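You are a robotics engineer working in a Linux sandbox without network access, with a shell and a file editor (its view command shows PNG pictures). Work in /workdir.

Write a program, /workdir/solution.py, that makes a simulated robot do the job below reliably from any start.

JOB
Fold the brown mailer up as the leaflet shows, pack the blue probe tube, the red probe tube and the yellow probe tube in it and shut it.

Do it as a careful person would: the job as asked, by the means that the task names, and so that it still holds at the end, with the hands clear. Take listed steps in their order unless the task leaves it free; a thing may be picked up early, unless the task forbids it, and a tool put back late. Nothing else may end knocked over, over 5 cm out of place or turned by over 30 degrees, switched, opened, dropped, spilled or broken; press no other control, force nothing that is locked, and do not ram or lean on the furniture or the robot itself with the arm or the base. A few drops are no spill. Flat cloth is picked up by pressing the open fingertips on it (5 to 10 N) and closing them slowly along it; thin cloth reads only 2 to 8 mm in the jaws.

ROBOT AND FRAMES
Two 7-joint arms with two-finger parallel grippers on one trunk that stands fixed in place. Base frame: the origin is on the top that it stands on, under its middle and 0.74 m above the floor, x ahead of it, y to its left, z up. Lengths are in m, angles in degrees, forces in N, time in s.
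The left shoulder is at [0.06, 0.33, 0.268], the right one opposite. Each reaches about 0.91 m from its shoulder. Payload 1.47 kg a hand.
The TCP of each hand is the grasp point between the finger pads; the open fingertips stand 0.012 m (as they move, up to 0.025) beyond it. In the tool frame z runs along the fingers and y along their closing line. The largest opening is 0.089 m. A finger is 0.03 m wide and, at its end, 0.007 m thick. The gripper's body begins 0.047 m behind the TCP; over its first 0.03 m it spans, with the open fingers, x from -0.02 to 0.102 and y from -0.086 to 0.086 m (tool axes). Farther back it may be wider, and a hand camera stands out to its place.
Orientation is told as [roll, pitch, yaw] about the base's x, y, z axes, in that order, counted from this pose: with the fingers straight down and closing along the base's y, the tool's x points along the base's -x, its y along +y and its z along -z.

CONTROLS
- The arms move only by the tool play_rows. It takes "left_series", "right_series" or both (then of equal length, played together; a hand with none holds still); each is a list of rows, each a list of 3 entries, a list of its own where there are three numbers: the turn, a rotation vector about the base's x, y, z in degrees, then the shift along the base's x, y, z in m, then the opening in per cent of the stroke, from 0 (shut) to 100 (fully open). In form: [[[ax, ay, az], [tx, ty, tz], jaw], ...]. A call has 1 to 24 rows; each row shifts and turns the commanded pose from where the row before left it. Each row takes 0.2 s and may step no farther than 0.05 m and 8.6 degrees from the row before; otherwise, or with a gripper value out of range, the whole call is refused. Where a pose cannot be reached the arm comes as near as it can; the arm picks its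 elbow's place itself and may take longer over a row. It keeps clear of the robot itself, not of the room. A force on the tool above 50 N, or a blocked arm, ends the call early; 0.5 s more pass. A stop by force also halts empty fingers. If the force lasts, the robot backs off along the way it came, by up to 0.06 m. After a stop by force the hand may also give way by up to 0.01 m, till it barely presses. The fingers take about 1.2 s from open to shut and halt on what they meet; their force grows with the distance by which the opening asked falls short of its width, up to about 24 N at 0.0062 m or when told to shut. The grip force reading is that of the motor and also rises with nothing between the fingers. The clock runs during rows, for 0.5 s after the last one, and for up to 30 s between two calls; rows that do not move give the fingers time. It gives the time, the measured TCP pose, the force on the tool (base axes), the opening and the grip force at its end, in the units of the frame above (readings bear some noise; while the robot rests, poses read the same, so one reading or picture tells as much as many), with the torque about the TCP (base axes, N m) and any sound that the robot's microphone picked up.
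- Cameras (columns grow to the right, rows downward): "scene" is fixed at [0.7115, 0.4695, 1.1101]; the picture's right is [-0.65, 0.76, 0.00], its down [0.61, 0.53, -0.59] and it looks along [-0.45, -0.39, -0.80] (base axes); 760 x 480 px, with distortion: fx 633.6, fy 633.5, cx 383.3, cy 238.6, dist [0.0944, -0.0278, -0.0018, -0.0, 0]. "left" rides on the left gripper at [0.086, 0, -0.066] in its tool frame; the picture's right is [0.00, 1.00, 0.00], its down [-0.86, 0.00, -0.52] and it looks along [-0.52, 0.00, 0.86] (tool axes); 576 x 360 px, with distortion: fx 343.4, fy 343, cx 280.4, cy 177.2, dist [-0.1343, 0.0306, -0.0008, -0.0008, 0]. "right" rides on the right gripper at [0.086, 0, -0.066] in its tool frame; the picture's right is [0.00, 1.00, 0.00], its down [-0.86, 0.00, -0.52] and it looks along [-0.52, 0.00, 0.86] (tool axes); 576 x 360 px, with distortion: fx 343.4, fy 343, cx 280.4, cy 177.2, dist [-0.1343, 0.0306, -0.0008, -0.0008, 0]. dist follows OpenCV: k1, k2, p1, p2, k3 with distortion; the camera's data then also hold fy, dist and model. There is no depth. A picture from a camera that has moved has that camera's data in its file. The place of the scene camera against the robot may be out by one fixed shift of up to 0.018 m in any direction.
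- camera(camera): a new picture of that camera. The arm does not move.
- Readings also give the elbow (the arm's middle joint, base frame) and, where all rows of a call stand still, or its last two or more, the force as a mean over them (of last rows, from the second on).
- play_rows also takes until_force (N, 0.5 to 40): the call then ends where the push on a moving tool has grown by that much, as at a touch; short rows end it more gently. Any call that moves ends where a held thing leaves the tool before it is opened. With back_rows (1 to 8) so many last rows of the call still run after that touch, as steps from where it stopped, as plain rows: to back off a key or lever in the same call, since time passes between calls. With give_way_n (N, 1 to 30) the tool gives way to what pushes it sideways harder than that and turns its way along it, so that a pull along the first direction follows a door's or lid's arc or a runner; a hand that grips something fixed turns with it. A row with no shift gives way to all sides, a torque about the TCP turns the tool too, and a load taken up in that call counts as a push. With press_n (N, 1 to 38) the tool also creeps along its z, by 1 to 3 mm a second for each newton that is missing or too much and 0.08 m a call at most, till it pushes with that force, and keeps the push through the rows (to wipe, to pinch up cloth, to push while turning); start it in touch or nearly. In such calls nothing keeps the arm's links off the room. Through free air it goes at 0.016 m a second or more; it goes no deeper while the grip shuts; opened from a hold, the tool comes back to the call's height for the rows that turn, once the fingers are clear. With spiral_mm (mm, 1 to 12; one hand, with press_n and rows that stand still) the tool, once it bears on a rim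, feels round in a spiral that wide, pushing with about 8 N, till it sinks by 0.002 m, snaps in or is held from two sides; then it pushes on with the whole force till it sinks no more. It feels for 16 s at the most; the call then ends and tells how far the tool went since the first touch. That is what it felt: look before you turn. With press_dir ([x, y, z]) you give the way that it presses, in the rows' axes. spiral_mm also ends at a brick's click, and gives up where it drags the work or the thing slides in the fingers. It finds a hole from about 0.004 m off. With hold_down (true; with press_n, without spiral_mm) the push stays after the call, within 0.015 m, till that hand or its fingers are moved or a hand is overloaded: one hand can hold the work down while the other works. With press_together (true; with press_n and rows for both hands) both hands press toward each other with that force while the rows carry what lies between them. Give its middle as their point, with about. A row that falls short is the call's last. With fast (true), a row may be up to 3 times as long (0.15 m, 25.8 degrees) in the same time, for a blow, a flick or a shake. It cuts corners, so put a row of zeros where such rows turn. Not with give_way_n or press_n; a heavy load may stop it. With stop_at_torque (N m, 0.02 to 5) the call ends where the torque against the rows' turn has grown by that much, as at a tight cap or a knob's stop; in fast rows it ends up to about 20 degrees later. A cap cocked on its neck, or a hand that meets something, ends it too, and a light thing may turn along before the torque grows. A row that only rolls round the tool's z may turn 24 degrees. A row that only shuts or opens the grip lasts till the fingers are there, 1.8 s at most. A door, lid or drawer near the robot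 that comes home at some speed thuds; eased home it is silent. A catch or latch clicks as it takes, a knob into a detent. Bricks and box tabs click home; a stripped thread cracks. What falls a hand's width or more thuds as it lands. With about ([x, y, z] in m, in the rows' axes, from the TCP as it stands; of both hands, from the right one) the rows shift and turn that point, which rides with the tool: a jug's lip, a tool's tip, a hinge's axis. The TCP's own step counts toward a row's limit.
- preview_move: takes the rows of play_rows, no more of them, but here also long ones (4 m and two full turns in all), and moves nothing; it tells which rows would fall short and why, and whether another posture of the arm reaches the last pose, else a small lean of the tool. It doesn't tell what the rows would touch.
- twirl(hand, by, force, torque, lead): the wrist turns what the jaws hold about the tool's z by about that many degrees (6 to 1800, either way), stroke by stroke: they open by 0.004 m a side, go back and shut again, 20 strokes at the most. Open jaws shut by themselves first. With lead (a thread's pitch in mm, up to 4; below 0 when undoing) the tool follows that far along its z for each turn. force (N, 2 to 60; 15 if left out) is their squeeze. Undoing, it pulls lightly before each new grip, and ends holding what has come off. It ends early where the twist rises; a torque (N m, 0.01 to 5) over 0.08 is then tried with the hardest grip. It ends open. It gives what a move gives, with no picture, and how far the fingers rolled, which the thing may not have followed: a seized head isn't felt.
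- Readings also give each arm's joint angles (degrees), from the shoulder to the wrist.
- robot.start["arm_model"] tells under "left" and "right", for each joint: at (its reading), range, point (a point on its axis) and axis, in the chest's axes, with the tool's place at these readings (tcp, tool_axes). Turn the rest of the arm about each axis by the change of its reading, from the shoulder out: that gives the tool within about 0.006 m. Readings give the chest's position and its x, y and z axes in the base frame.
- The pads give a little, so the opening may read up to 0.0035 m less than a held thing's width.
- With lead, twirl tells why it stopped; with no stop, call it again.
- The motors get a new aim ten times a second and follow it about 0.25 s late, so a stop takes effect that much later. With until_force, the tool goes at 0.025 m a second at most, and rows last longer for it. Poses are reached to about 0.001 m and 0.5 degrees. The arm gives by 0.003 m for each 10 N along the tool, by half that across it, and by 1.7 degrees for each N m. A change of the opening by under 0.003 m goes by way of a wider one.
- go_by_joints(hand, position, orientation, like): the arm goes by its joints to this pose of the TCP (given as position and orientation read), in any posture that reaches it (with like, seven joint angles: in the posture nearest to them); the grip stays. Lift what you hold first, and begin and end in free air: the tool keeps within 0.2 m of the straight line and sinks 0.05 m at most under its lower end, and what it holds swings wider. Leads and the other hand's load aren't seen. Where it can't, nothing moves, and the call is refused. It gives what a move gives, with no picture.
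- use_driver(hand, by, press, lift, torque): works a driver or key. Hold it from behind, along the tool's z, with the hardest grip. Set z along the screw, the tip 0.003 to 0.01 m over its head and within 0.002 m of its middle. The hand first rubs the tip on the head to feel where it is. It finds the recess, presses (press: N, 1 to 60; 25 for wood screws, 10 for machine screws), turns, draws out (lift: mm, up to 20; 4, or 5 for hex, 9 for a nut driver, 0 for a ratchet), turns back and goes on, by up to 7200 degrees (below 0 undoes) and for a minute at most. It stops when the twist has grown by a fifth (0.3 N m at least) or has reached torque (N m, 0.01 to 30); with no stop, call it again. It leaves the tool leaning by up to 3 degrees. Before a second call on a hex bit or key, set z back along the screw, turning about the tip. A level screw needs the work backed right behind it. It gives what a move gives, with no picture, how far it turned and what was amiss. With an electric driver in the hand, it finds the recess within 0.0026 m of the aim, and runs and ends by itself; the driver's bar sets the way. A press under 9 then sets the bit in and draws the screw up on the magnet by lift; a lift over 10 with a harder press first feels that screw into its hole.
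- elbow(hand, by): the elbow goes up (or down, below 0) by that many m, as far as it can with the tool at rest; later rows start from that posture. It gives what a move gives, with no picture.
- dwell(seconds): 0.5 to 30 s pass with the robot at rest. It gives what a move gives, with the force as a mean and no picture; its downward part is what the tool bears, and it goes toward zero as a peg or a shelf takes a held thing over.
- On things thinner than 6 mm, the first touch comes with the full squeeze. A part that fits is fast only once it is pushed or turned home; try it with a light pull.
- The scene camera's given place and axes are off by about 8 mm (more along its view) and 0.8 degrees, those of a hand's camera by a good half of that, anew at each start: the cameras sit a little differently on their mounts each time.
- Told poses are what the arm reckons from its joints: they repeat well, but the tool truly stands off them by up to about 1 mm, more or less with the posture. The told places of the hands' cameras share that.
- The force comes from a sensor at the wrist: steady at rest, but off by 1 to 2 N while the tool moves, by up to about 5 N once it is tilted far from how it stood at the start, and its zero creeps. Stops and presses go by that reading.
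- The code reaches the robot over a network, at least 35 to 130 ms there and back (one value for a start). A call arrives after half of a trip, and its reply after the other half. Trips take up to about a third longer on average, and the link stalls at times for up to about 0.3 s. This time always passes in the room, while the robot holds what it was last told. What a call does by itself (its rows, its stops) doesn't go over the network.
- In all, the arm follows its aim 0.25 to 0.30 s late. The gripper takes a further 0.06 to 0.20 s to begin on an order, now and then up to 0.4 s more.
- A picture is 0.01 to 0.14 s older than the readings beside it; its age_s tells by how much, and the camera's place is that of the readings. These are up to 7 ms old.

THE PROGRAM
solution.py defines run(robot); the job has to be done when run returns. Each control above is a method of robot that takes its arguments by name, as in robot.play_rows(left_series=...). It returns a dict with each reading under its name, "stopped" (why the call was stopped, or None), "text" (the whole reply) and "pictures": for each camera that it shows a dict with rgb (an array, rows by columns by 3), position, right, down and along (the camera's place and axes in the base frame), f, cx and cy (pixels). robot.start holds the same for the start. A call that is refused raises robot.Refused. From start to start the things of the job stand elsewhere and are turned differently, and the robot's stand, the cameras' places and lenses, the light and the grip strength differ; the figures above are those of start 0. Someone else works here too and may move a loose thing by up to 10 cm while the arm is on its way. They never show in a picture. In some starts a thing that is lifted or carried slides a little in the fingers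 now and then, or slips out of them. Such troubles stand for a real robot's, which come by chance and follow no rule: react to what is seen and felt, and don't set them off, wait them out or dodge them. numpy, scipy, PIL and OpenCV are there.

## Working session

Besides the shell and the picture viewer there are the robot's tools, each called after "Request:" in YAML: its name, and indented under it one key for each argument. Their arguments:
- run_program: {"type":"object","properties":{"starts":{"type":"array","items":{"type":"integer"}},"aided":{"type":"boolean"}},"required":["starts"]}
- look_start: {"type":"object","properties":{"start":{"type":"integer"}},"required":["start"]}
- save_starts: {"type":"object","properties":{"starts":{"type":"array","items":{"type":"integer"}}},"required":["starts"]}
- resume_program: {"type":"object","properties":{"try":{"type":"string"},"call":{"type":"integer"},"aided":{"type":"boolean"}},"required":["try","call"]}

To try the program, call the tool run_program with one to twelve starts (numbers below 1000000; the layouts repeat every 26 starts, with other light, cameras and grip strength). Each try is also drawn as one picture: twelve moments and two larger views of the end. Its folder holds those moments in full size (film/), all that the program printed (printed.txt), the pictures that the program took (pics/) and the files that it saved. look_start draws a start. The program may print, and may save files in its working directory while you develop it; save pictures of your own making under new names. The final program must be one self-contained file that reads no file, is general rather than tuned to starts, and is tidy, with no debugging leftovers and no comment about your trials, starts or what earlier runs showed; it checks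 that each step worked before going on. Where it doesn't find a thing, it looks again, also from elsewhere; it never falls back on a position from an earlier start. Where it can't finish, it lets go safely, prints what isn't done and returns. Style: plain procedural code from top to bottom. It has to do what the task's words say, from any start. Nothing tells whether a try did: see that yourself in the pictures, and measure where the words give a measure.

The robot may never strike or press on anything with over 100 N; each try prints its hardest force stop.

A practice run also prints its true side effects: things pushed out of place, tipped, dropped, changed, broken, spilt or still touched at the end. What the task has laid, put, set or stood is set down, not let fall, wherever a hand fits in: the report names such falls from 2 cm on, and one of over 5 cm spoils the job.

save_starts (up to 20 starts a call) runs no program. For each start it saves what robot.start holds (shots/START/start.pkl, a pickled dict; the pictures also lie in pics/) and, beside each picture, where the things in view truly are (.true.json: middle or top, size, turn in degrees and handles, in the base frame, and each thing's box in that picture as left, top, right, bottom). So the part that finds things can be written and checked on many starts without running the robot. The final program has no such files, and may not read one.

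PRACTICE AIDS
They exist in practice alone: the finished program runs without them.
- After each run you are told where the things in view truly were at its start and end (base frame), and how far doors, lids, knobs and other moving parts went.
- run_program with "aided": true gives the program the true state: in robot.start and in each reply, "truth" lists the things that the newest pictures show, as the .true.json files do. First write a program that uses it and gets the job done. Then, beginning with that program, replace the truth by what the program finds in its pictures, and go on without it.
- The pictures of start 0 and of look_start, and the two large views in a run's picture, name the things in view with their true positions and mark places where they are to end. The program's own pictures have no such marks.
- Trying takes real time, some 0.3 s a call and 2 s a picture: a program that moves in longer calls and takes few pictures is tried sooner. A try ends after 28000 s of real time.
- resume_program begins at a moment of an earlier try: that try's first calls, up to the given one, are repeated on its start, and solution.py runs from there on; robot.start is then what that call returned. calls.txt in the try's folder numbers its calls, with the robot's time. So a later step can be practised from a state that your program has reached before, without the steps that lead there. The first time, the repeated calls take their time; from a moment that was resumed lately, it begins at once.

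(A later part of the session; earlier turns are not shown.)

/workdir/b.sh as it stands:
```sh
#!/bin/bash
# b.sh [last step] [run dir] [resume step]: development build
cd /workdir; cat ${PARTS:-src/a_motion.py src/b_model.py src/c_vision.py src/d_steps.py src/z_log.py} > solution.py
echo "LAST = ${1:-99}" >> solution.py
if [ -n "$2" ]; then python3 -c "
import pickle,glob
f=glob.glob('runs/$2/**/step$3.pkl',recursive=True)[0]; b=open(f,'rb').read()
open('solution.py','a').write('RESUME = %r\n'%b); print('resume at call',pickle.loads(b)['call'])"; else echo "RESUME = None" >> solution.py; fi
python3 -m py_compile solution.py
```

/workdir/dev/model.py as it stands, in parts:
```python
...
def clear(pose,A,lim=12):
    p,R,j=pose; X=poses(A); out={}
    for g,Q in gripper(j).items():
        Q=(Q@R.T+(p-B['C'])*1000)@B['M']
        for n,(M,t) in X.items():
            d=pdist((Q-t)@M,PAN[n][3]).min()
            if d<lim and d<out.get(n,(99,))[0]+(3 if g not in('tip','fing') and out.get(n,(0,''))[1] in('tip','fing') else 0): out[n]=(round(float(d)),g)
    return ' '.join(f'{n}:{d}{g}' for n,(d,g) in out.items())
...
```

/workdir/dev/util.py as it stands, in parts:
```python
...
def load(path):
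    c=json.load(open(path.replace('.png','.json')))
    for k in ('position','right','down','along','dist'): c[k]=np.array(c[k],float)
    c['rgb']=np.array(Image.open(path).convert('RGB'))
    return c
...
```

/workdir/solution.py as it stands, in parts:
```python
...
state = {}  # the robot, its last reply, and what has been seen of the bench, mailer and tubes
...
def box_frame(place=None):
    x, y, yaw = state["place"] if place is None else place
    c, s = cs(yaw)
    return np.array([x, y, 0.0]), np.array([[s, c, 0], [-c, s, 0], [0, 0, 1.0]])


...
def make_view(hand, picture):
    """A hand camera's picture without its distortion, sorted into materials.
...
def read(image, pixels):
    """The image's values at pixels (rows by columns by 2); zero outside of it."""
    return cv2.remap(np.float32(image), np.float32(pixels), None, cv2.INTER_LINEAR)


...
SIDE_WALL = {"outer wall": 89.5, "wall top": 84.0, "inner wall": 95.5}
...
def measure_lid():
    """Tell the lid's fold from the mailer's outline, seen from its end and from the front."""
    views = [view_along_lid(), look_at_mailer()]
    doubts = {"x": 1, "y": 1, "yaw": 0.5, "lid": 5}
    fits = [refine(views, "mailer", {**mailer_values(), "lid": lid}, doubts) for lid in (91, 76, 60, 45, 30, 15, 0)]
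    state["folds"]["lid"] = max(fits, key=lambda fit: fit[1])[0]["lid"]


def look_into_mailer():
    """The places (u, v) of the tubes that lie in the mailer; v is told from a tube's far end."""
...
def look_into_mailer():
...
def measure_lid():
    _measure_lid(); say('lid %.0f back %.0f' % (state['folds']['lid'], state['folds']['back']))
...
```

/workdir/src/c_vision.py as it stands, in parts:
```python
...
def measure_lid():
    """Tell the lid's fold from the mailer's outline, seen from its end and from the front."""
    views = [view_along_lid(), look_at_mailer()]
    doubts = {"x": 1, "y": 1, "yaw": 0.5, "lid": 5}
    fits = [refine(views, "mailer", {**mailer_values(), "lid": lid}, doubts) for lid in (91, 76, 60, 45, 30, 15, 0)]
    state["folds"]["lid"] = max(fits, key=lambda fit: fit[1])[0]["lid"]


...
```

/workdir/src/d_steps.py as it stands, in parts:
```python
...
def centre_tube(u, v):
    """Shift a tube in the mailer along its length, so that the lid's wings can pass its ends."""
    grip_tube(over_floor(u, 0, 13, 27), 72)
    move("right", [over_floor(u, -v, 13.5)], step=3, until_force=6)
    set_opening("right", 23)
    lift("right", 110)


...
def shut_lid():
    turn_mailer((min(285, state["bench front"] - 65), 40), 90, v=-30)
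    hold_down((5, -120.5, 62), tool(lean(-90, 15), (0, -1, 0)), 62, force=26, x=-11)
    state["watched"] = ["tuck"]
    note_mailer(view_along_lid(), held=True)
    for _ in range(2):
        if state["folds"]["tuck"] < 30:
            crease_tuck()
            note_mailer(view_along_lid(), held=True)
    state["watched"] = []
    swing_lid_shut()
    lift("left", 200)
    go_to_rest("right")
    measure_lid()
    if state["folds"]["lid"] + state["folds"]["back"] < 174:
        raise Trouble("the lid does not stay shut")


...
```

```bash
cd /workdir; sed -i 's/grip_tube(over_floor(u, 0, 13, 27), 72)/grip_tube(over_floor(u, 0, 13, 24), 72)/' src/d_steps.py; ./b.sh; cat > dev/v4.py <<'EOF'
from vt import *
M=pickle.load(open('/workdir/v/mounts.pkl','rb'))
G['lift']=G['move']=G['travel']=lambda *a,**k:None
G['pose_of']=lambda h:(np.zeros(3),)
for d in ('047_start5','048_start21'):
  L=[pickle.load(open(f,'rb')) for f in sorted(glob.glob('/workdir/runs/'+d+'/look*.pkl'))]
  def setup(l,Q):
    state.clear(); state.update(l['prior']); state['mounts']=M[d.split('start')[1]]; state['watched']=[]
    for sd in(1,-1): state['folds'].update({(p,sd):f for p,f in SIDE_WALL.items()}); state['folds']['front ear',sd]=state['folds']['back ear',sd]=90
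    G['take_view']=lambda h:make_view(*Q.pop(0)['pics'][0])
  for k,l in enumerate(L):
    if l['kind']=='inside':
        setup(l,[l]); r=look_into_mailer(); T=l['true']; o,A=box_frame(T['place'])
        print(k+1,{c:(np.round(uv).tolist(),np.round(((np.r_[T['tubes'][c][:2],0]-o)@A)[:2],1).tolist()) for c,uv in r.items()})
  _r=G['refine']
  def rr(views,*a):
    o=_r(views,*a)
    if len(views)==2: print('  %.0f:%.2f'%(o[0]['lid'],o[1]),end='')
    return o
  G['refine']=rr
  setup(L[-1],[L[-2],L[-1]]); measure_lid(); print('->',state['folds']['lid'],state['folds']['back'])
  setup(L[-1],[L[-3]]+[L[-5]]*5); state['place']=L[-5]['true']['place']
  try: measure_lid(); print('->',state['folds']['lid'],state['folds']['back'])
  except Exception as e: print('EXC',e)
  G['refine']=_r
EOF
cd dev; python3 v4.py
cat > dry3.py <<'EOF'
# dry run with drawn pictures of a world that follows the program's expectations
import sys, os, numpy as np, json, pickle, cv2, time
from scipy.spatial.transform import Rotation as Rot
os.makedirs('/tmp/dry',exist_ok=True); os.chdir('/tmp/dry')
G={}; exec(open('/workdir/solution.py').read(),G); st=G['state']; s=int(sys.argv[1])
d=pickle.load(open(f'/workdir/shots/{s}/start.pkl','rb')); things={}
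for c in('scene','left','right'):
    for t in json.load(open(f'/workdir/shots/{s}/pics/000_{c}.true.json'))['things']: things[t['name']]=t
P=lambda t:np.array([t['centre'][0]*1000,t['centre'][1]*1000,t['yaw']])
place0=P(things['brown mailer']); tubes={n.split()[0]:P(t) for n,t in things.items() if 'tube' in n}; packed={}
class Robot:
    class Refused(Exception): pass
    def __init__(s):
        s.p={h:np.array(d[h+'_position']) for h in('left','right')}; s.R={h:G['FINGERS_DOWN'] for h in s.p}; s.j={h:100 for h in s.p}; s.start=s.r()
    def r(s,text=''):
        o={'time_s':0,'text':text,'stopped':None}
        for h in s.p:
            w=s.j[h]*0.888; w=(3 if h=='right' else 9) if w==0 else 18 if abs(w-12)<0.1 else w
            o.update({h+'_position':s.p[h].tolist(),h+'_orientation':Rot.from_matrix(s.R[h]@G['FINGERS_DOWN']).as_euler('xyz',degrees=True).tolist(),h+'_opening':w/1000,h+'_contact_force':[0,0,0]})
        return o
    def play_rows(s,**k):
        for h in s.p:
            rows=k.get(h+'_series') or []; assert len(rows)<=24
            for a,t,j in rows:
                assert np.linalg.norm(t)<=0.05 and np.linalg.norm(a)<=8.6 and 0<=j<=100
                s.p[h]=s.p[h]+t; s.R[h]=Rot.from_rotvec(a,degrees=True).as_matrix()@s.R[h]; s.j[h]=j
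            if rows and k.get('until_force')==3 and k.get(h+'_series')[-1][2]!=1200/88.8: s.p[h][2]+=0.008; return s.r('stopped in row 1 as much as was asked')
        return s.r('heard: click' if k.get('press_n')==24 else '')
    def go_by_joints(s,hand,position,orientation,like=None): s.p[hand]=np.array(position); s.R[hand]=Rot.from_euler('xyz',orientation,degrees=True).as_matrix()@G['FINGERS_DOWN']; return s.r()
    def camera(s,camera):
        if camera=='scene': return {}
        R=s.R[camera]; pos=s.p[camera]*1000+R@(86,0,-66); A=R@np.array([[0,1,0],[-.856,0,-.517],[-.517,0,.856]]).T
        im=np.full((390,640,3),(110,90,50),np.uint8)
        def poly(pts,col):
            loc=(pts-pos)@A
            if loc[:,2].min()>20: cv2.fillConvexPoly(im,cv2.convexHull(np.int32(G['project']((pos,A),pts)*16)),col,cv2.LINE_AA,4)
        for x in range(-100,350,50):
            for y in range(-600,450,50): poly(np.array([(x+a,y+b,0) for a in(-1,50) for b in(-1,50)],float),(85,115,92))
        place=st.get('place',place0); fr=G['frames_of']('mailer',{**st['folds'],**dict(zip(G['PLACE'],place))})
        for n,(t,sh) in fr.items(): poly(G['SOLIDS'][n][0]@t.T+sh,(170,130,90))
        for c,col in(('blue',(20,100,200)),('red',(180,30,30)),('yellow',(220,180,10))):
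            if c in packed and st['folds']['lid']>50: continue
            p=[*G['at'](packed[c],0,0)[:2],place[2]] if c in packed else st['tubes'].get(c,tubes[c])
            (t,sh),=G['frames_of'](c,dict(zip(G['PLACE'],p))).values(); poly(G['SOLIDS']['tube'][0]@t.T+sh+(0,0,3*(c in packed)),col)
        return {'pictures':{camera:dict(rgb=im,f=340,fy=340,cx=320,cy=195,dist=[0]*5,position=pos/1000,right=A[:,0],down=A[:,1],along=A[:,2])}}
    def dwell(s,seconds): return s.r()
    def elbow(s,hand,by): return s.r()
_f,_s=G['fetch_tube'],G['shove_tubes_back']
def f(c): _f(c); packed[c]=15
def sh():
    _s()
    for k,c in enumerate(list(packed)[::-1]): packed[c]=-16-18*k
G['fetch_tube'],G['shove_tubes_back']=f,sh
G['scan_fold']=lambda v,val,n,a,_o=G['scan_fold']:_o(v,val,n,a)*0
t=time.time(); G['run'](Robot()); print(time.time()-t)
EOF
python3 dry3.py 21
```

```text
13 {'blue': ([14.0, 0.0], [15.0, -0.8])}
14 {'blue': ([-11.0, 0.0], [-9.0, -0.5])}
18 {'blue': ([-12.0, 1.0], [-13.0, -0.3]), 'red': ([14.0, 0.0], [14.0, -0.7])}
19 {'blue': ([-33.0, 2.0], [-34.0, 0.8]), 'red': ([-14.0, 0.0], [-16.0, -0.2])}
23 {'blue': ([-34.0, 2.0], [-35.0, 0.8]), 'red': ([-15.0, 1.0], [-17.0, -0.1]), 'yellow': ([14.0, 1.0], [14.0, 0.3])}
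  92:0.88  83:0.90  69:0.73  55:0.68  28:0.65  18:0.75  14:0.75-> 83.32430147107104 90.35606489679462
  91:0.53  83:0.58  70:0.40  50:0.34  27:0.45  6:0.55  -5:0.76-> -5.470146367758914 91.3
20 {'blue': ([15.0, 2.0], [14.1, 1.3])}
21 {'blue': ([-15.0, 1.0], [-17.0, -0.1])}
26 {'blue': ([-17.0, 1.0], [-19.0, -0.0]), 'red': ([15.0, 1.0], [15.0, 0.2])}
27 {'blue': ([-34.0, 2.0], [-34.1, -0.2]), 'red': ([-14.0, 1.0], [-16.0, -0.2])}
32 {'blue': ([-34.0, 1.0], [-35.1, -0.2]), 'red': ([-14.0, 1.0], [-17.0, -0.1]), 'yellow': ([15.0, 0.0], [14.0, 0.3])}
  90:0.89  84:0.90  68:0.74  30:0.66  30:0.66  15:0.76  14:0.63-> 83.55026960566182 89.84866969403731
  91:0.53  85:0.56  69:0.41  51:0.33  28:0.43  11:0.57  -9:0.77-> -8.519205875686769 91.3
  0 c20 201,183,74 bench 350.0 448.0
  0 c40 L11 328,183,74 front=84
  0 c63 L13 287,165,-90 back=82
  0 c86 L15 256,155,0 fe+=88 be+=88
  0 c91 thick 9.0
  0 c98 heard: click 24
  0 c131 L18 236,124,206 fe-=88 be-=88
  0 c138 thick 9.0
  0 c145 heard: click 24
  0 c150 L19 238,123,206 front=81
  0 c160 L20 240,122,206 w-=88
  0 c183 L22 247,135,0 w+=88
  0 c201 L25 246,136,1 w-=92
  0 c201 in b(15,1)
  0 c207 in b(-15,1)
  0 c229 in b(-15,1) r(15,1)
  0 c235 L30 245,136,1 w-=97
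  0 c235 in b(-35,1) r(-15,1)
  0 c257 in b(-35,1) r(-15,1) y(15,1)
  0 c281 L36 286,45,90 tuck=53
  0 c301 L38 288,46,91 back=88 lid=90 tuck=90
  0 c301 lid 91 back 88
  0 c305 done
23.25384497642517
```

```bash
cd /workdir; python3 - <<'EOF'
s=open('src/c_vision.py').read()
a='''for lid in (91, 76, 60, 45, 30, 15, 0)]
    state["folds"]["lid"] = max(fits, key=lambda fit: fit[1])[0]["lid"]
'''
b='''for lid in (91, 68, 52, 36, 18, 0)]
    shut, best = fits[0], max(fits, key=lambda fit: fit[1])
    state["folds"]["lid"] = (best if best[1] > shut[1] + 0.04 else shut)[0]["lid"]
'''
assert a in s; open('src/c_vision.py','w').write(s.replace(a,b))
EOF
sed -i 's/state\["folds"\]\["back"\] < 174/state["folds"]["back"] < 168/' src/d_steps.py; ./b.sh
```

```text
(no output)
```

Request:
run_program:
  starts: [26,28,33,37,41,45]
  aided: true

```text
start 26: the program ran to its end; ended at 660 s after 327 calls; force stops 0; side effects: none; picture: runs/052_start26/film.png
truly, at the start (base frame, m): brown mailer middle [0.207, 0.118, 0.002], turned 102.0 degrees; blue probe tube middle [0.084, -0.105, 0.009], turned 178.0 degrees; brown mailer inside top [0.203, 0.117, 0.003], turned 102.0 degrees; red probe tube middle [0.188, -0.213, 0.009], turned 176.0 degrees; yellow probe tube middle [0.219, -0.29, 0.009], turned -180.0 degrees; brown mailer front wall middle [0.284, 0.134, 0.002], turned to 0.0 degrees (shut 90.0, open 0.0); brown mailer left front ear middle [0.311, 0.0, 0.002], turned to -0.0 degrees (shut 90.0, open 0.0); brown mailer left outer wall middle [0.238, -0.028, 0.002], turned to -0.0 degrees (shut 90.0, open 0.0); brown mailer right front ear middle [0.255, 0.268, 0.002], turned to -0.0 degrees (shut 90.0, open 0.0); brown mailer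 left wall top middle [0.245, -0.06, 0.002], turned to -0.0 degrees (shut 90.0, open 0.0); brown mailer left inner wall middle [0.251, -0.091, 0.002], turned to 0.0 degrees (shut 90.0, open 0.0); brown mailer back wall middle [0.13, 0.102, 0.002], turned to -0.0 degrees (shut 90.0, open 0.0); brown mailer left back ear middle [0.16, -0.032, 0.002], turned to 0.0 degrees (shut 90.0, open 0.0); brown mailer right outer wall middle [0.177, 0.264, 0.002], turned to -0.0 degrees (shut 90.0, open 0.0); brown mailer right wall top middle [0.17, 0.296, 0.002], turned to -0.0 degrees (shut 90.0, open 0.0); brown mailer right back ear middle [0.104, 0.237, 0.002], turned to 0.0 degrees (shut 90.0, open 0.0)
truly, at the end (base frame, m): brown mailer left wall top middle [0.286, -0.066, 0.061], turned to 85.1 degrees (shut 90.0, open 0.0); brown mailer left front ear middle [0.314, -0.066, 0.03], turned to 89.4 degrees (shut 90.0, open 0.0); brown mailer left outer wall middle [0.286, -0.069, 0.031], turned to 89.5 degrees (shut 90.0, open 0.0); brown mailer left inner wall middle [0.286, -0.062, 0.032], turned to 94.1 degrees (shut 90.0, open 0.0); brown mailer left lid wing middle [0.284, -0.057, 0.037], turned to 92.1 degrees (shut 90.0, open 0.0); brown mailer right wall top middle [0.285, 0.166, 0.061], turned to 79.5 degrees (shut 90.0, open 0.0); brown mailer lid middle [0.285, 0.05, 0.058], turned to 91.5 degrees (shut 90.0, open 0.0); brown mailer front wall middle [0.335, 0.05, 0.031], turned to 89.0 degrees (shut 90.0, open 0.0); brown mailer tuck flap middle [0.332, 0.05, 0.03], turned to 88.1 degrees (shut 90.0, open 0.0); brown mailer right lid wing middle [0.284, 0.159, 0.037], turned to 89.0 degrees (shut 90.0, open 0.0); brown mailer right inner wall middle [0.285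, 0.163, 0.033], turned to 99.7 degrees (shut 90.0, open 0.0); brown mailer right outer wall middle [0.285, 0.17, 0.031], turned to 89.6 degrees (shut 90.0, open 0.0); brown mailer back wall middle [0.237, 0.05, 0.031], turned to 91.3 degrees (shut 90.0, open 0.0)
truly, parts that move: brown mailer front wall turns from 90 (shut) to 0 (open) degrees: 0 at the start, 0 to 139.7 on the way, 89 at the end; brown mailer left front ear turns from 90 (shut) to 0 (open) degrees: -0 at the start, -10.2 to 139.4 on the way, 89.4 at the end; brown mailer left outer wall turns from 90 (shut) to 0 (open) degrees: -0 at the start, -0 to 90.5 on the way, 89.5 at the end; brown mailer right front ear turns from 90 (shut) to 0 (open) degrees: -0 at the start, -10.2 to 160.5 on the way, 89.4 at the end; brown mailer left wall top turns from 90 (shut) to 0 (open) degrees: -0 at the start, -0.1 to 86.1 on the way, 85.1 at the end; brown mailer left inner wall turns from 90 (shut) to 0 (open) degrees: 0 at the start, 0 to 110.1 on the way, 94.1 at the end; brown mailer back wall turns from 90 (shut) to 0 (open) degrees: -0 at the start, -0 to 142.1 on the way, 91.3 at the end; brown mailer left back ear turns from 90 (shut) to 0 (open) degrees: 0 at the start, -12.7 to 147.6 on the way, 89.4 at the end
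 30 c20 L8 yellow 217,-294,1 sh0.35 err -2,-4,1
 30 c20 208,119,102 bench 348.0 420.0
 53 c31 L9 284,127,99 moved -33,8,-3
 77 c42 L11 286,130,99 front=81/81
134 c66 L13 257,149,-89 back=83/82
190 c89 L15 255,149,1 front=74/74 back=77/76 fe+=90/92 be+=84
213 c98 L16 254,152,2 front=80/81 back=84/82
231 c103 thick 9.7
243 c110 heard: click 24
248 c113 L17 256,152,2 be+=90
281 c130 L18 232,130,205 front=89/90
315 c143 L19 232,132,205 fe-=81 be-=84
334 c150 thick 9.4
346 c157 heard: click 24
352 c162 L20 233,133,205 fe-=90 be-=90
376 c172 L21 234,133,205 w-=93/92
427 c195 L23 256,142,2 w+=84
437 c201 L25 blue 84,-105,-2 sh0.54 err 0,0,0
449 c209 L26 blue 209,-70,-0 sh0.53 err -1,0,-0
468 c221 L27 254,140,2 w-=97/92
468 c221 in b(15,3)
479 c227 in b(-10,2)
514 c249 in b(-11,3) r(13,1)
526 c255 in b(-32,3)/(-35,2) r(-14,1)/(-17,1)
529 c257 L33 yellow 226,-290,-0 sh0.70 err 7,0,-0
562 c277 in b(-33,4) r(-14,1)/(-17,2) y(14,1)
612 c302 L38 284,50,90 tuck=57/56
651 c323 L40 286,50,90 back=90 lid=90/92 tuck=90/88
651 c323 lid 89 back 90
660 c327 done

start 28: the program ran to its end; ended at 708 s after 351 calls; force stops 0; side effects: none; picture: runs/052_start28/film.png
truly, at the start (base frame, m): brown mailer middle [0.23, 0.277, 0.002], turned 74.0 degrees; blue probe tube middle [0.26, -0.003, 0.009], turned -171.0 degrees; brown mailer inside top [0.226, 0.278, 0.003], turned 74.0 degrees; red probe tube middle [0.14, -0.073, 0.009], turned -173.0 degrees; yellow probe tube middle [0.234, -0.202, 0.009], turned 156.0 degrees; brown mailer right front ear middle [0.342, 0.387, 0.002], turned to -0.0 degrees (shut 90.0, open 0.0); brown mailer right inner wall middle [0.29, 0.482, 0.002], turned to 0.0 degrees (shut 90.0, open 0.0); brown mailer right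 wall top middle [0.281, 0.452, 0.002], turned to -0.0 degrees (shut 90.0, open 0.0); brown mailer right outer wall middle [0.272, 0.42, 0.002], turned to -0.0 degrees (shut 90.0, open 0.0); brown mailer front wall middle [0.305, 0.255, 0.002], turned to 0.0 degrees (shut 90.0, open 0.0); brown mailer back wall middle [0.154, 0.299, 0.002], turned to -0.0 degrees (shut 90.0, open 0.0); brown mailer left front ear middle [0.265, 0.124, 0.002], turned to -0.0 degrees (shut 90.0, open 0.0)
truly, at the end (base frame, m): brown mailer middle [0.286, 0.047, 0.002], turned 90.0 degrees; brown mailer left wall top middle [0.287, -0.069, 0.061], turned to 85.9 degrees (shut 90.0, open 0.0); brown mailer left front ear middle [0.315, -0.069, 0.03], turned to 89.4 degrees (shut 90.0, open 0.0); brown mailer left outer wall middle [0.287, -0.072, 0.031], turned to 89.5 degrees (shut 90.0, open 0.0); brown mailer left inner wall middle [0.287, -0.065, 0.032], turned to 93.4 degrees (shut 90.0, open 0.0); brown mailer left lid wing middle [0.286, -0.06, 0.037], turned to 92.8 degrees (shut 90.0, open 0.0); brown mailer right wall top middle [0.285, 0.163, 0.061], turned to 79.2 degrees (shut 90.0, open 0.0); brown mailer lid middle [0.286, 0.047, 0.058], turned to 91.5 degrees (shut 90.0, open 0.0); brown mailer front wall middle [0.336, 0.048, 0.031], turned to 89.0 degrees (shut 90.0, open 0.0); brown mailer tuck flap middle [0.333, 0.048, 0.03], turned to 88.1 degrees (shut 90.0, open 0.0); brown mailer right inner wall middle [0.285, 0.16, 0.033], turned to 100.0 degrees (shut 90.0, open 0.0); brown mailer right outer wall middle [0.285, 0.167, 0.031], turned to 89.6 degrees (shut 90.0, open 0.0); brown mailer back wall middle [0.238, 0.047, 0.031], turned to 91.3 degrees (shut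 90.0, open 0.0); towel middle [0.161, -0.492, 0.016], its own corners [[0.185, -0.493, 0.001], [0.205, -0.425, 0.019], [0.203, -0.437, 0.019], [0.104, -0.581, 0.001]], 28% lying open
truly, parts that move: brown mailer right front ear turns from 90 (shut) to 0 (open) degrees: -0 at the start, -9.5 to 162.9 on the way, 89.4 at the end; brown mailer right inner wall turns from 90 (shut) to 0 (open) degrees: 0 at the start, 0 to 110.4 on the way, 100 at the end; brown mailer right wall top turns from 90 (shut) to 0 (open) degrees: -0 at the start, -0 to 80.9 on the way, 79.2 at the end; brown mailer right outer wall turns from 90 (shut) to 0 (open) degrees: -0 at the start, -0.2 to 89.9 on the way, 89.6 at the end; brown mailer front wall turns from 90 (shut) to 0 (open) degrees: 0 at the start, 0 to 139.4 on the way, 89 at the end; brown mailer back wall turns from 90 (shut) to 0 (open) degrees: -0 at the start, -0 to 142.2 on the way, 91.3 at the end; brown mailer left front ear turns from 90 (shut) to 0 (open) degrees: -0 at the start, -9.5 to 138.1 on the way, 89.4 at the end; brown mailer left inner wall turns from 90 (shut) to 0 (open) degrees: 0 at the start, 0 to 109.4 on the way, 93.4 at the end
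 31 c20 230,278,73 bench 398.0 518.0
 53 c30 L9 321,287,78 moved -40,9,5
 63 c39 L11 343,289,79 moved -12,2,1
 88 c50 L13 342,290,80 front=81/81
144 c73 L15 277,283,-89 ERR 0,3,0 back=82/82
171 c87 L16 258,155,-0 moved 5,0,-0 back=78/78
201 c96 L17 259,159,1 front=73/74 fe+=93/93 be+=87
224 c105 L18 259,160,1 front=80/81 back=84/83
242 c110 thick 9.1
254 c117 heard: click 24
295 c138 L20 242,130,205 moved -1,5,0 front=89/90
330 c151 L21 242,134,206 fe-=78/79 be-=78
351 c159 thick 9.5
361 c165 heard: click 
370 c171 L22 243,136,207 fe-=90 be-=90
394 c181 L23 243,136,206 w-=93/93
430 c199 L24 259,148,-0 moved 6,3,-0
450 c205 L25 255,152,3 w+=84
478 c223 in b(15,2)
While packing the tubes: the right hand met something in the mailer.
484 c225 in pack_tubes shove_tubes_back
L_position: [0.5097, 0.2203, 0.3293]; L_contact_force: [-0.2, 0.3, 0.2]; R_position: [0.2569, 0.0787, 0.0329]; R_contact_force: [0.4, 0.6, 0.2]
502 c238 in b(14,2)
515 c244 in b(-16,3)
538 c258 in b(-16,4)/(-16,2) r(15,1)
550 c264 in b(-32,3) r(-14,2)
While packing the tubes: the tube slipped out of the right hand.
565 c272 in pack_tubes fetch_tube lay_tube_in
L_position: [0.5093, 0.2198, 0.3294]; L_contact_force: [-0.3, 0.2, 0.0]; R_position: [0.2545, 0.1327, 0.1087]; R_contact_force: [0.0, 0.4, -0.1]
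584 c285 in b(-32,4)/(-34,2) r(-14,2)/(-16,2)
587 c287 L38 yellow 231,-150,-12 sh0.94 err -1,-1,-1
609 c301 in b(-33,3) r(-15,2) y(14,1)
636 c315 L41 285,47,90 w+=88/86
640 c317 L42 285,47,90 sh0.55
661 c326 L43 285,47,90 sh0.67 tuck=54/55 w-=97/93
700 c347 L45 287,47,91 back=90 lid=90/92 tuck=90/88
700 c347 lid 89 back 90
708 c351 done

start 33: the program ran to its end; ended at 648 s after 320 calls; force stops 0; side effects: none; picture: runs/052_start33/film.png
truly, at the start (base frame, m): brown mailer middle [0.256, 0.184, 0.002], turned 83.0 degrees; blue probe tube middle [0.195, -0.108, 0.009], turned 179.0 degrees; brown mailer inside top [0.252, 0.184, 0.003], turned 83.0 degrees; red probe tube middle [0.155, -0.16, 0.009], turned 174.0 degrees; yellow probe tube middle [0.163, -0.238, 0.009], turned 170.0 degrees; brown mailer front wall middle [0.334, 0.174, 0.002], turned to 0.0 degrees (shut 90.0, open 0.0); brown mailer left front ear middle [0.315, 0.038, 0.002], turned to -0.0 degrees (shut 90.0, open 0.0); brown mailer right front ear middle [0.35, 0.31, 0.002], turned to -0.0 degrees (shut 90.0, open 0.0); brown mailer left outer wall middle [0.238, 0.036, 0.002], turned to -0.0 degrees (shut 90.0, open 0.0); brown mailer right outer wall middle [0.275, 0.331, 0.002], turned to -0.0 degrees (shut 90.0, open 0.0); brown mailer left wall top middle [0.233, 0.003, 0.002], turned to -0.0 degrees (shut 90.0, open 0.0); brown mailer back wall middle [0.178, 0.193, 0.002], turned to -0.0 degrees (shut 90.0, open 0.0); brown mailer right wall top middle [0.279, 0.364, 0.002], turned to -0.0 degrees (shut 90.0, open 0.0); brown mailer left inner wall middle [0.229, -0.029, 0.002], turned to 0.0 degrees (shut 90.0, open 0.0); brown mailer right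 inner wall middle [0.283, 0.396, 0.002], turned to 0.0 degrees (shut 90.0, open 0.0); brown mailer left back ear middle [0.163, 0.057, 0.002], turned to 0.0 degrees (shut 90.0, open 0.0)
truly, at the end (base frame, m): brown mailer middle [0.287, 0.048, 0.002], turned 90.0 degrees; brown mailer left wall top middle [0.288, -0.068, 0.061], turned to 85.3 degrees (shut 90.0, open 0.0); brown mailer left front ear middle [0.316, -0.068, 0.03], turned to 89.4 degrees (shut 90.0, open 0.0); brown mailer left outer wall middle [0.288, -0.071, 0.031], turned to 89.5 degrees (shut 90.0, open 0.0); brown mailer left inner wall middle [0.288, -0.064, 0.032], turned to 94.0 degrees (shut 90.0, open 0.0); brown mailer left lid wing middle [0.286, -0.059, 0.037], turned to 92.0 degrees (shut 90.0, open 0.0); brown mailer right wall top middle [0.286, 0.165, 0.061], turned to 78.9 degrees (shut 90.0, open 0.0); brown mailer lid middle [0.287, 0.048, 0.058], turned to 91.5 degrees (shut 90.0, open 0.0); brown mailer front wall middle [0.336, 0.049, 0.031], turned to 89.0 degrees (shut 90.0, open 0.0); brown mailer tuck flap middle [0.333, 0.049, 0.03], turned to 88.1 degrees (shut 90.0, open 0.0); brown mailer right lid wing middle [0.285, 0.157, 0.037], turned to 89.0 degrees (shut 90.0, open 0.0); brown mailer right inner wall middle [0.286, 0.161, 0.033], turned to 100.3 degrees (shut 90.0, open 0.0); brown mailer right outer wall middle [0.286, 0.168, 0.031], turned to 89.6 degrees (shut 90.0, open 0.0); brown mailer back wall middle [0.239, 0.048, 0.031], turned to 91.3 degrees (shut 90.0, open 0.0)
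truly, parts that move: brown mailer front wall turns from 90 (shut) to 0 (open) degrees: 0 at the start, 0 to 139.4 on the way, 89 at the end; brown mailer left front ear turns from 90 (shut) to 0 (open) degrees: -0 at the start, -9.6 to 139.7 on the way, 89.4 at the end; brown mailer right front ear turns from 90 (shut) to 0 (open) degrees: -0 at the start, -9.6 to 163.9 on the way, 89.4 at the end; brown mailer left outer wall turns from 90 (shut) to 0 (open) degrees: -0 at the start, -0 to 90.5 on the way, 89.5 at the end; brown mailer right outer wall turns from 90 (shut) to 0 (open) degrees: -0 at the start, -0.2 to 90.4 on the way, 89.6 at the end; brown mailer left wall top turns from 90 (shut) to 0 (open) degrees: -0 at the start, -0 to 86.5 on the way, 85.3 at the end; brown mailer back wall turns from 90 (shut) to 0 (open) degrees: -0 at the start, -0.1 to 142.2 on the way, 91.3 at the end; brown mailer right wall top turns from 90 (shut) to 0 (open) degrees: -0 at the start, -0 to 80.6 on the way, 78.9 at the end
 32 c20 257,184,83 bench 398.0 468.0
 54 c30 L9 316,186,85 moved -40,2,3
 79 c43 L12 315,188,86 front=81/80
137 c67 L14 255,167,-89 back=82/82
166 c81 L15 253,143,0 back=79/78
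195 c90 L16 254,146,1 front=73/74 fe+=90/94 be+=87
218 c99 L17 252,149,2 front=80/80 back=83/83
235 c104 thick 9.3
246 c111 heard: click 24
285 c131 L19 241,128,205 front=89/90
319 c144 L20 241,131,206 fe-=78 be-=72
338 c151 thick 9.3
342 c153 heard: click 
356 c163 L21 242,132,206 fe-=90 be-=90
379 c173 L22 242,132,206 w-=93/92
414 c190 L23 258,138,-1 moved 5,3,-1
432 c196 L24 256,142,2 w+=84
442 c202 L26 blue 195,-108,-1 sh0.51 err 0,0,-0
462 c214 L27 256,142,2 w-=97/92
462 c214 in b(16,1)
473 c220 in b(-17,0)/(-17,-2)
506 c242 in b(-17,0)/(-17,-2) r(14,1)
518 c248 in b(-30,-1) r(-10,0)
552 c270 in b(-31,0)/(-31,-3) r(-12,-1) y(14,-1)
582 c286 L37 284,46,90 sh0.61
602 c295 L38 284,46,90 sh0.67 back=87/85 tuck=57/56
640 c316 L40 287,47,90 lid=90/92 tuck=90/88 wt+=84/79
640 c316 lid 91 back 90
648 c320 done

start 37: the program ran to its end; ended at 460 s after 226 calls; force stops 0; side effects: none; picture: runs/052_start37/film.png
truly, at the start (base frame, m): brown mailer middle [0.188, 0.224, 0.002], turned 100.0 degrees; blue probe tube middle [0.164, -0.038, 0.009], turned 166.0 degrees; brown mailer inside top [0.184, 0.223, 0.003], turned 100.0 degrees; red probe tube middle [0.144, -0.133, 0.009], turned 169.0 degrees; yellow probe tube middle [0.135, -0.239, 0.009], turned 169.0 degrees; brown mailer right front ear middle [0.24, 0.372, 0.002], turned to -0.0 degrees (shut 90.0, open 0.0); brown mailer left inner wall middle [0.224, 0.013, 0.002], turned to 0.0 degrees (shut 90.0, open 0.0); brown mailer left front ear middle [0.287, 0.102, 0.002], turned to -0.0 degrees (shut 90.0, open 0.0); brown mailer left wall top middle [0.219, 0.044, 0.002], turned to -0.0 degrees (shut 90.0, open 0.0); brown mailer front wall middle [0.265, 0.237, 0.002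], turned to 0.0 degrees (shut 90.0, open 0.0); brown mailer left outer wall middle [0.213, 0.077, 0.002], turned to -0.0 degrees (shut 90.0, open 0.0); brown mailer right wall top middle [0.157, 0.403, 0.002], turned to -0.0 degrees (shut 90.0, open 0.0); brown mailer right outer wall middle [0.162, 0.37, 0.002], turned to -0.0 degrees (shut 90.0, open 0.0); brown mailer right inner wall middle [0.151, 0.434, 0.002], turned to 0.0 degrees (shut 90.0, open 0.0); brown mailer left back ear middle [0.135, 0.075, 0.002], turned to 0.0 degrees (shut 90.0, open 0.0)
truly, at the end (base frame, m): brown mailer middle [0.138, 0.227, 0.002], turned -168.0 degrees; blue probe tube middle [0.164, -0.038, 0.009], turned 166.0 degrees; brown mailer inside top [0.139, 0.223, 0.003], turned -168.0 degrees; red probe tube middle [0.144, -0.133, 0.009], turned 169.0 degrees; yellow probe tube middle [0.135, -0.239, 0.009], turned 169.0 degrees; brown mailer left lid wing middle [0.271, 0.224, 0.105], turned to -5.0 degrees (shut 90.0, open 0.0); brown mailer left wall top middle [0.302, 0.263, 0.039], turned to 47.3 degrees (shut 90.0, open 0.0); brown mailer left inner wall middle [0.278, 0.258, 0.056], turned to 69.3 degrees (shut 90.0, open 0.0); brown mailer left outer wall middle [0.278, 0.258, 0.018], turned to 34.6 degrees (shut 90.0, open 0.0); brown mailer left back ear middle [0.258, 0.226, 0.029], turned to 86.2 degrees (shut 90.0, open 0.0); brown mailer tuck flap middle [0.139, 0.223, 0.173], turned to -3.0 degrees (shut 90.0, open 0.0); brown mailer lid middle [0.144, 0.198, 0.105], turned to 20.5 degrees (shut 90.0, open 0.0)
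truly, parts that move: brown mailer right front ear turns from 90 (shut) to 0 (open) degrees: -0 at the start, -10.4 to 163.5 on the way, 89.4 at the end; brown mailer left inner wall turns from 90 (shut) to 0 (open) degrees: 0 at the start, 0 to 110.9 on the way, 69.3 at the end; brown mailer left front ear turns from 90 (shut) to 0 (open) degrees: -0 at the start, -10.4 to 139.1 on the way, 85.2 at the end; brown mailer left wall top turns from 90 (shut) to 0 (open) degrees: -0 at the start, -0 to 81.3 on the way, 47.3 at the end; brown mailer front wall turns from 90 (shut) to 0 (open) degrees: 0 at the start, 0 to 139.8 on the way, 91.2 at the end; brown mailer left outer wall turns from 90 (shut) to 0 (open) degrees: -0 at the start, -0 to 90 on the way, 34.6 at the end; brown mailer right wall top turns from 90 (shut) to 0 (open) degrees: -0 at the start, -0 to 82.9 on the way, 82.9 at the end; brown mailer right outer wall turns from 90 (shut) to 0 (open) degrees: -0 at the start, -0.2 to 90.4 on the way, 89.6 at the end
 32 c20 188,224,100 bench 348.0 466.0
 55 c30 L9 254,231,102 moved -43,7,2
 81 c43 L12 254,233,102 front=81/81
140 c67 L14 267,217,-89 back=82/82
198 c90 L16 255,159,1 front=73/73 back=76/76 fe+=90/94 be+=84
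222 c99 L17 255,159,2 front=81/81 back=83/82
240 c104 thick 9.6
253 c112 heard: click 24
257 c115 L18 257,159,2 be+=90
294 c133 L19 233,128,205 front=88/90
328 c146 L20 233,131,206 fe-=81/80 be-=81
348 c153 thick 9.1
While folding the second side: the side wall's tab did not click into its slot.
376 c169 in <lambda> fold_side
L_position: [0.3878, 0.2221, 0.1414]; L_contact_force: [0.1, 0.2, -0.2]; R_position: [0.1798, 0.1184, 0.0264]; R_contact_force: [0.3, -2.0, 21.3]
391 c180 L21 252,137,208 moved 18,7,2 sh0.69 ERR 25,11,1 ow-=90/49 wt-=84/43 iw-=96/64
While folding the second side: the right hand met something above the front wall.
404 c186 in <lambda> fold_side turn_mailer pinch_front_wall
L_position: [0.5096, 0.2189, 0.33]; L_contact_force: [0.1, 0.4, -0.1]; R_position: [0.2311, 0.1879, 0.106]; R_contact_force: [3.8, -3.3, 5.4]
419 c196 L22 169,165,262 moved -83,28,54 back=80/91 lid=2/8 ow-=90/39
421 c198 L23 169,166,262 sh0.62
While folding the second side: the right hand met something above the front wall.
429 c201 in <lambda> fold_side turn_mailer pinch_front_wall
L_position: [0.5095, 0.22, 0.3295]; L_contact_force: [0.2, 0.3, 0.0]; R_position: [0.1209, 0.1727, 0.0923]; R_contact_force: [1.1, -4.2, 3.3]
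444 c211 L24 168,265,212 moved -2,100,-50 sh0.20 ERR 30,38,20 lid=2/20 ow-=90/35 wt-=84/47 iw-=96/69
446 c213 L25 113,273,225 moved -56,108,-37 sh0.16 ERR -25,46,33
448 c215 L26 128,274,220 moved -41,108,-42 sh0.16 ERR -10,47,28
450 c217 L27 112,284,311 moved -57,118,49 sh0.16 ERR -26,57,119
452 c219 L28 168,266,212 moved -1,100,-50 sh0.19 ERR 30,39,20
While folding the second side: the mailer cannot be made out.
452 c219 in look_at_mailer
L_position: [0.3435, 0.151, 0.2402]; L_contact_force: [0.1, 0.4, -0.2]; R_position: [0.4199, -0.2198, 0.2498]; R_contact_force: [-0.1, 0.1, -0.4]
460 c226 GIVEN UP

start 41: the program ran to its end; ended at 644 s after 320 calls; force stops 0; side effects: none; picture: runs/052_start41/film.png
truly, at the start (base frame, m): brown mailer middle [0.219, 0.167, 0.002], turned 57.0 degrees; blue probe tube middle [0.234, -0.066, 0.009], turned -147.0 degrees; yellow probe tube middle [0.206, -0.229, 0.009], turned -174.0 degrees; brown mailer front wall middle [0.284, 0.124, 0.002], turned to 0.0 degrees (shut 90.0, open 0.0); brown mailer right front ear middle [0.358, 0.239, 0.002], turned to -0.0 degrees (shut 90.0, open 0.0); brown mailer right outer wall middle [0.3, 0.291, 0.002], turned to -0.0 degrees (shut 90.0, open 0.0); brown mailer right wall top middle [0.318, 0.319, 0.002], turned to -0.0 degrees (shut 90.0, open 0.0); brown mailer right inner wall middle [0.336, 0.346, 0.002], turned to 0.0 degrees (shut 90.0, open 0.0); brown mailer left front ear middle [0.208, 0.01, 0.002], turned to -0.0 degrees (shut 90.0, open 0.0); brown mailer back wall middle [0.153, 0.21, 0.002], turned to -0.0 degrees (shut 90.0, open 0.0); brown mailer right back ear middle [0.229, 0.324, 0.002], turned to 0.0 degrees (shut 90.0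, open 0.0); brown mailer left outer wall middle [0.137, 0.042, 0.002], turned to -0.0 degrees (shut 90.0, open 0.0); brown mailer left wall top middle [0.119, 0.014, 0.002], turned to -0.0 degrees (shut 90.0, open 0.0); brown mailer left back ear middle [0.079, 0.094, 0.002], turned to 0.0 degrees (shut 90.0, open 0.0); brown mailer lid middle [0.089, 0.252, 0.002], turned to -0.0 degrees (shut 90.0, open 0.0); brown mailer right lid wing middle [0.16, 0.36, 0.002], turned to 0.0 degrees (shut 90.0, open 0.0)
truly, at the end (base frame, m): brown mailer middle [0.286, 0.046, 0.002], turned 90.0 degrees; brown mailer left wall top middle [0.286, -0.07, 0.061], turned to 86.3 degrees (shut 90.0, open 0.0); brown mailer left front ear middle [0.314, -0.07, 0.03], turned to 89.4 degrees (shut 90.0, open 0.0); brown mailer left outer wall middle [0.286, -0.073, 0.031], turned to 89.5 degrees (shut 90.0, open 0.0); brown mailer left lid wing middle [0.285, -0.061, 0.037], turned to 91.5 degrees (shut 90.0, open 0.0); brown mailer left inner wall middle [0.286, -0.066, 0.032], turned to 93.0 degrees (shut 90.0, open 0.0); brown mailer lid middle [0.286, 0.046, 0.058], turned to 91.5 degrees (shut 90.0, open 0.0); brown mailer right wall top middle [0.286, 0.162, 0.061], turned to 81.0 degrees (shut 90.0, open 0.0); brown mailer front wall middle [0.336, 0.046, 0.031], turned to 89.0 degrees (shut 90.0, open 0.0); brown mailer tuck flap middle [0.333, 0.046, 0.03], turned to 88.1 degrees (shut 90.0, open 0.0); brown mailer right inner wall middle [0.286, 0.158, 0.033], turned to 98.2 degrees (shut 90.0, open 0.0); brown mailer right outer wall middle [0.286, 0.166, 0.031], turned to 89.6 degrees (shut 90.0, open 0.0); brown mailer back wall middle [0.238, 0.046, 0.031], turned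 to 91.3 degrees (shut 90.0, open 0.0)
truly, parts that move: brown mailer front wall turns from 90 (shut) to 0 (open) degrees: 0 at the start, 0 to 139.4 on the way, 89 at the end; brown mailer right front ear turns from 90 (shut) to 0 (open) degrees: -0 at the start, -9.5 to 163.4 on the way, 89.4 at the end; brown mailer right outer wall turns from 90 (shut) to 0 (open) degrees: -0 at the start, -0.3 to 90.4 on the way, 89.6 at the end; brown mailer right wall top turns from 90 (shut) to 0 (open) degrees: -0 at the start, -0.1 to 82.8 on the way, 81 at the end; brown mailer right inner wall turns from 90 (shut) to 0 (open) degrees: 0 at the start, -0.1 to 111.4 on the way, 98.2 at the end; brown mailer left front ear turns from 90 (shut) to 0 (open) degrees: -0 at the start, -9.5 to 139.7 on the way, 89.4 at the end; brown mailer back wall turns from 90 (shut) to 0 (open) degrees: -0 at the start, -0.4 to 142.2 on the way, 91.3 at the end; brown mailer right back ear turns from 90 (shut) to 0 (open) degrees: 0 at the start, -13 to 150.6 on the way, 89.4 at the end
 30 c20 219,166,57 bench 348.0 466.0
 50 c29 L9 291,162,61 moved -43,-4,4
 76 c42 L12 291,165,62 front=81/80
129 c64 L14 278,256,-89 back=81/82
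187 c87 L16 253,158,1 front=73/74 back=76/75 fe+=90/93 be+=87
210 c96 L17 253,160,2 front=80/80 back=84/83
226 c101 thick 9.2
238 c108 heard: click 24
279 c129 L19 230,128,206 front=89/90
313 c142 L20 231,131,206 fe-=81 be-=81
335 c151 thick 9.6
339 c153 heard: click 
355 c163 L21 232,134,207 fe-=90 be-=90
378 c173 L22 232,134,206 w-=93/92
430 c196 L24 255,139,2 w+=87
459 c214 in b(14,1)
470 c220 in b(-10,1)
503 c242 in b(-15,2)/(-18,1) r(14,0)
514 c248 in b(-27,2) r(-8,0)/(-10,-1)
549 c270 in b(-28,3)/(-31,1) r(-10,0)/(-13,-1) y(16,1)
575 c284 L36 285,44,90 w+=91/89
579 c286 L37 285,44,90 sh0.64
598 c295 L38 284,45,90 tuck=54/55
636 c316 L40 287,46,90 back=90 lid=90/92 tuck=90/88
636 c316 lid 90 back 90
644 c320 done

start 45: the program ran to its end; ended at 677 s after 319 calls; force stops 0; side effects: none; picture: runs/052_start45/film.png
truly, at the start (base frame, m): brown mailer middle [0.235, 0.196, 0.002], turned 75.0 degrees; blue probe tube middle [0.184, -0.106, 0.009], turned -175.0 degrees; brown mailer inside top [0.231, 0.197, 0.003], turned 75.0 degrees; red probe tube middle [0.097, -0.161, 0.009], turned 178.0 degrees; yellow probe tube middle [0.056, -0.205, 0.009], turned 180.0 degrees; brown mailer right front ear middle [0.345, 0.309, 0.002], turned to -0.0 degrees (shut 90.0, open 0.0); brown mailer front wall middle [0.311, 0.176, 0.002], turned to 0.0 degrees (shut 90.0, open 0.0); brown mailer right outer wall middle [0.273, 0.34, 0.002], turned to -0.0 degrees (shut 90.0, open 0.0); brown mailer right wall top middle [0.282, 0.372, 0.002], turned to -0.0 degrees (shut 90.0, open 0.0); brown mailer left front ear middle [0.275, 0.044, 0.002], turned to -0.0 degrees (shut 90.0, open 0.0); brown mailer right inner wall middle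 [0.29, 0.403, 0.002], turned to 0.0 degrees (shut 90.0, open 0.0); brown mailer right back ear middle [0.196, 0.349, 0.002], turned to 0.0 degrees (shut 90.0, open 0.0); brown mailer back wall middle [0.159, 0.216, 0.002], turned to -0.0 degrees (shut 90.0, open 0.0); brown mailer left outer wall middle [0.197, 0.052, 0.002], turned to -0.0 degrees (shut 90.0, open 0.0); brown mailer left inner wall middle [0.18, -0.01, 0.002], turned to 0.0 degrees (shut 90.0, open 0.0); brown mailer left wall top middle [0.189, 0.02, 0.002], turned to -0.0 degrees (shut 90.0, open 0.0)
truly, at the end (base frame, m): brown mailer middle [0.285, 0.047, 0.002], turned 90.0 degrees; brown mailer left wall top middle [0.286, -0.069, 0.061], turned to 85.8 degrees (shut 90.0, open 0.0); brown mailer left front ear middle [0.314, -0.069, 0.03], turned to 89.4 degrees (shut 90.0, open 0.0); brown mailer left outer wall middle [0.286, -0.072, 0.031], turned to 89.5 degrees (shut 90.0, open 0.0); brown mailer left inner wall middle [0.285, -0.065, 0.032], turned to 93.5 degrees (shut 90.0, open 0.0); brown mailer left lid wing middle [0.284, -0.06, 0.037], turned to 92.4 degrees (shut 90.0, open 0.0); brown mailer right wall top middle [0.285, 0.164, 0.061], turned to 78.6 degrees (shut 90.0, open 0.0); brown mailer lid middle [0.285, 0.047, 0.058], turned to 91.5 degrees (shut 90.0, open 0.0); brown mailer front wall middle [0.335, 0.048, 0.031], turned to 89.0 degrees (shut 90.0, open 0.0); brown mailer tuck flap middle [0.331, 0.048, 0.03], turned to 88.1 degrees (shut 90.0, open 0.0); brown mailer right inner wall middle [0.285, 0.16, 0.033], turned to 100.6 degrees (shut 90.0, open 0.0); brown mailer right outer wall middle [0.285, 0.167, 0.031], turned to 89.6 degrees (shut 90.0, open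 0.0); brown mailer back wall middle [0.237, 0.047, 0.031], turned to 91.3 degrees (shut 90.0, open 0.0)
truly, parts that move: brown mailer right front ear turns from 90 (shut) to 0 (open) degrees: -0 at the start, -10.3 to 160.9 on the way, 89.4 at the end; brown mailer front wall turns from 90 (shut) to 0 (open) degrees: 0 at the start, 0 to 139.8 on the way, 89 at the end; brown mailer right outer wall turns from 90 (shut) to 0 (open) degrees: -0 at the start, -0.3 to 90.4 on the way, 89.6 at the end; brown mailer right wall top turns from 90 (shut) to 0 (open) degrees: -0 at the start, -0 to 80.7 on the way, 78.6 at the end; brown mailer left front ear turns from 90 (shut) to 0 (open) degrees: -0 at the start, -10.3 to 139.2 on the way, 89.4 at the end; brown mailer right inner wall turns from 90 (shut) to 0 (open) degrees: 0 at the start, 0 to 110.8 on the way, 100.6 at the end; brown mailer right back ear turns from 90 (shut) to 0 (open) degrees: 0 at the start, -13.2 to 151 on the way, 89.4 at the end; brown mailer back wall turns from 90 (shut) to 0 (open) degrees: -0 at the start, -0.1 to 142.3 on the way, 91.3 at the end
 33 c20 235,197,75 bench 348.0 468.0
 53 c29 L9 287,203,77 moved -22,6,2
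 78 c40 L11 286,206,77 front=81/81
135 c63 L13 257,177,-89 back=82/83
193 c86 L15 254,149,1 front=74/74 back=77/76 fe+=90/92 be+=87
218 c95 L16 253,151,2 front=81/81 back=84/83
235 c100 thick 9.6
250 c109 heard: click 24
290 c129 L18 232,128,205 front=89/90
325 c142 L19 232,131,206 fe-=81 be-=84
345 c149 thick 9.3
355 c155 heard: click 
365 c161 L20 233,131,206 fe-=90 be-=90
389 c171 L21 233,131,205 w-=93/93
447 c194 L23 256,144,3 w+=87
458 c200 L25 blue 184,-106,5 sh0.53 err 0,0,0
478 c212 L26 255,143,3 w-=98/92
478 c212 in b(14,1)/(14,-2)
490 c218 in b(-16,1)/(-17,-1)
526 c240 in b(-20,1) r(15,0)
538 c246 in b(-34,0) r(-15,2)/(-17,-0)
575 c268 in b(-37,1)/(-38,-1) r(-18,0)/(-20,0) y(15,1)
607 c284 L36 282,46,90 sh0.66
628 c294 L37 282,46,90 sh0.36 tuck=57/54
668 c315 L39 285,47,90 back=90 lid=90/92 tuck=90/88 wt+=84/79
668 c315 lid 90 back 90
677 c319 done
```

```bash
cd /workdir/runs/052_start37; sed -n 146,170p calls.txt | cut -c1-250; ls pics | head -80 | tr '\n' ' '; ls film
```

```text
146 328.6 s camera
147 333.2 s play_rows
148 334.2 s elbow
149 335.1 s play_rows
150 337.4 s play_rows
151 342.9 s play_rows
152 347.0 s play_rows
153 348.4 s play_rows
154 350.3 s play_rows
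155 352.0 s play_rows
156 353.2 s play_rows
157 354.6 s play_rows
158 356.2 s play_rows
159 357.6 s play_rows
160 359.9 s play_rows
161 361.4 s play_rows
162 363.6 s play_rows
163 365.2 s play_rows
164 367.5 s play_rows
165 369.0 s play_rows
166 371.0 s play_rows
167 372.5 s play_rows
168 374.8 s play_rows
169 376.2 s play_rows
170 376.4 s camera
000_left.json 000_left.png 000_right.json 000_right.png 000_scene.json 000_scene.png 005_left.json 005_left.png 008_left.json 008_left.png 010_left.json 010_left.png 013_right.json 013_right.png 016_right.json 016_right.png 019_right.json 019_right.png 021_right.json 021_right.png 023_right.json 023_right.png 037_left.json 037_left.png 040_left.json 040_left.png 046_left.json 046_left.png 054_left.json 054_left.png 076_left.json 076_left.png 086_left.json 086_left.png 103_left.json 103_left.png 115_left.json 115_left.png 126_left.json 126_left.png 144_left.json 144_left.png 165_left.json 165_left.png 180_left.json 180_left.png 206_scene.json 206_scene.png 207_left.json 207_left.png 208_right.json 208_right.png 216_left.json 216_left.png 224_scene.json 224_scene.png 225_left.json 225_left.png 226_right.json 226_right.png 233_left.json 233_left.png 235_left.json 235_left.png 240_scene.json 240_scene.png 241_left.json 241_left.png 242_right.json 242_right.png 249_left.json 249_left.png 251_left.json 251_left.png 253_left.json 253_left.png 255_left.json 255_left.png 258_left.json 258_left.png 00_0s.png
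01_25s.png
02_57s.png
03_88s.png
04_112s.png
05_142s.png
06_183s.png
07_234s.png
08_294s.png
09_367s.png
10_428s.png
11_460s.png
```

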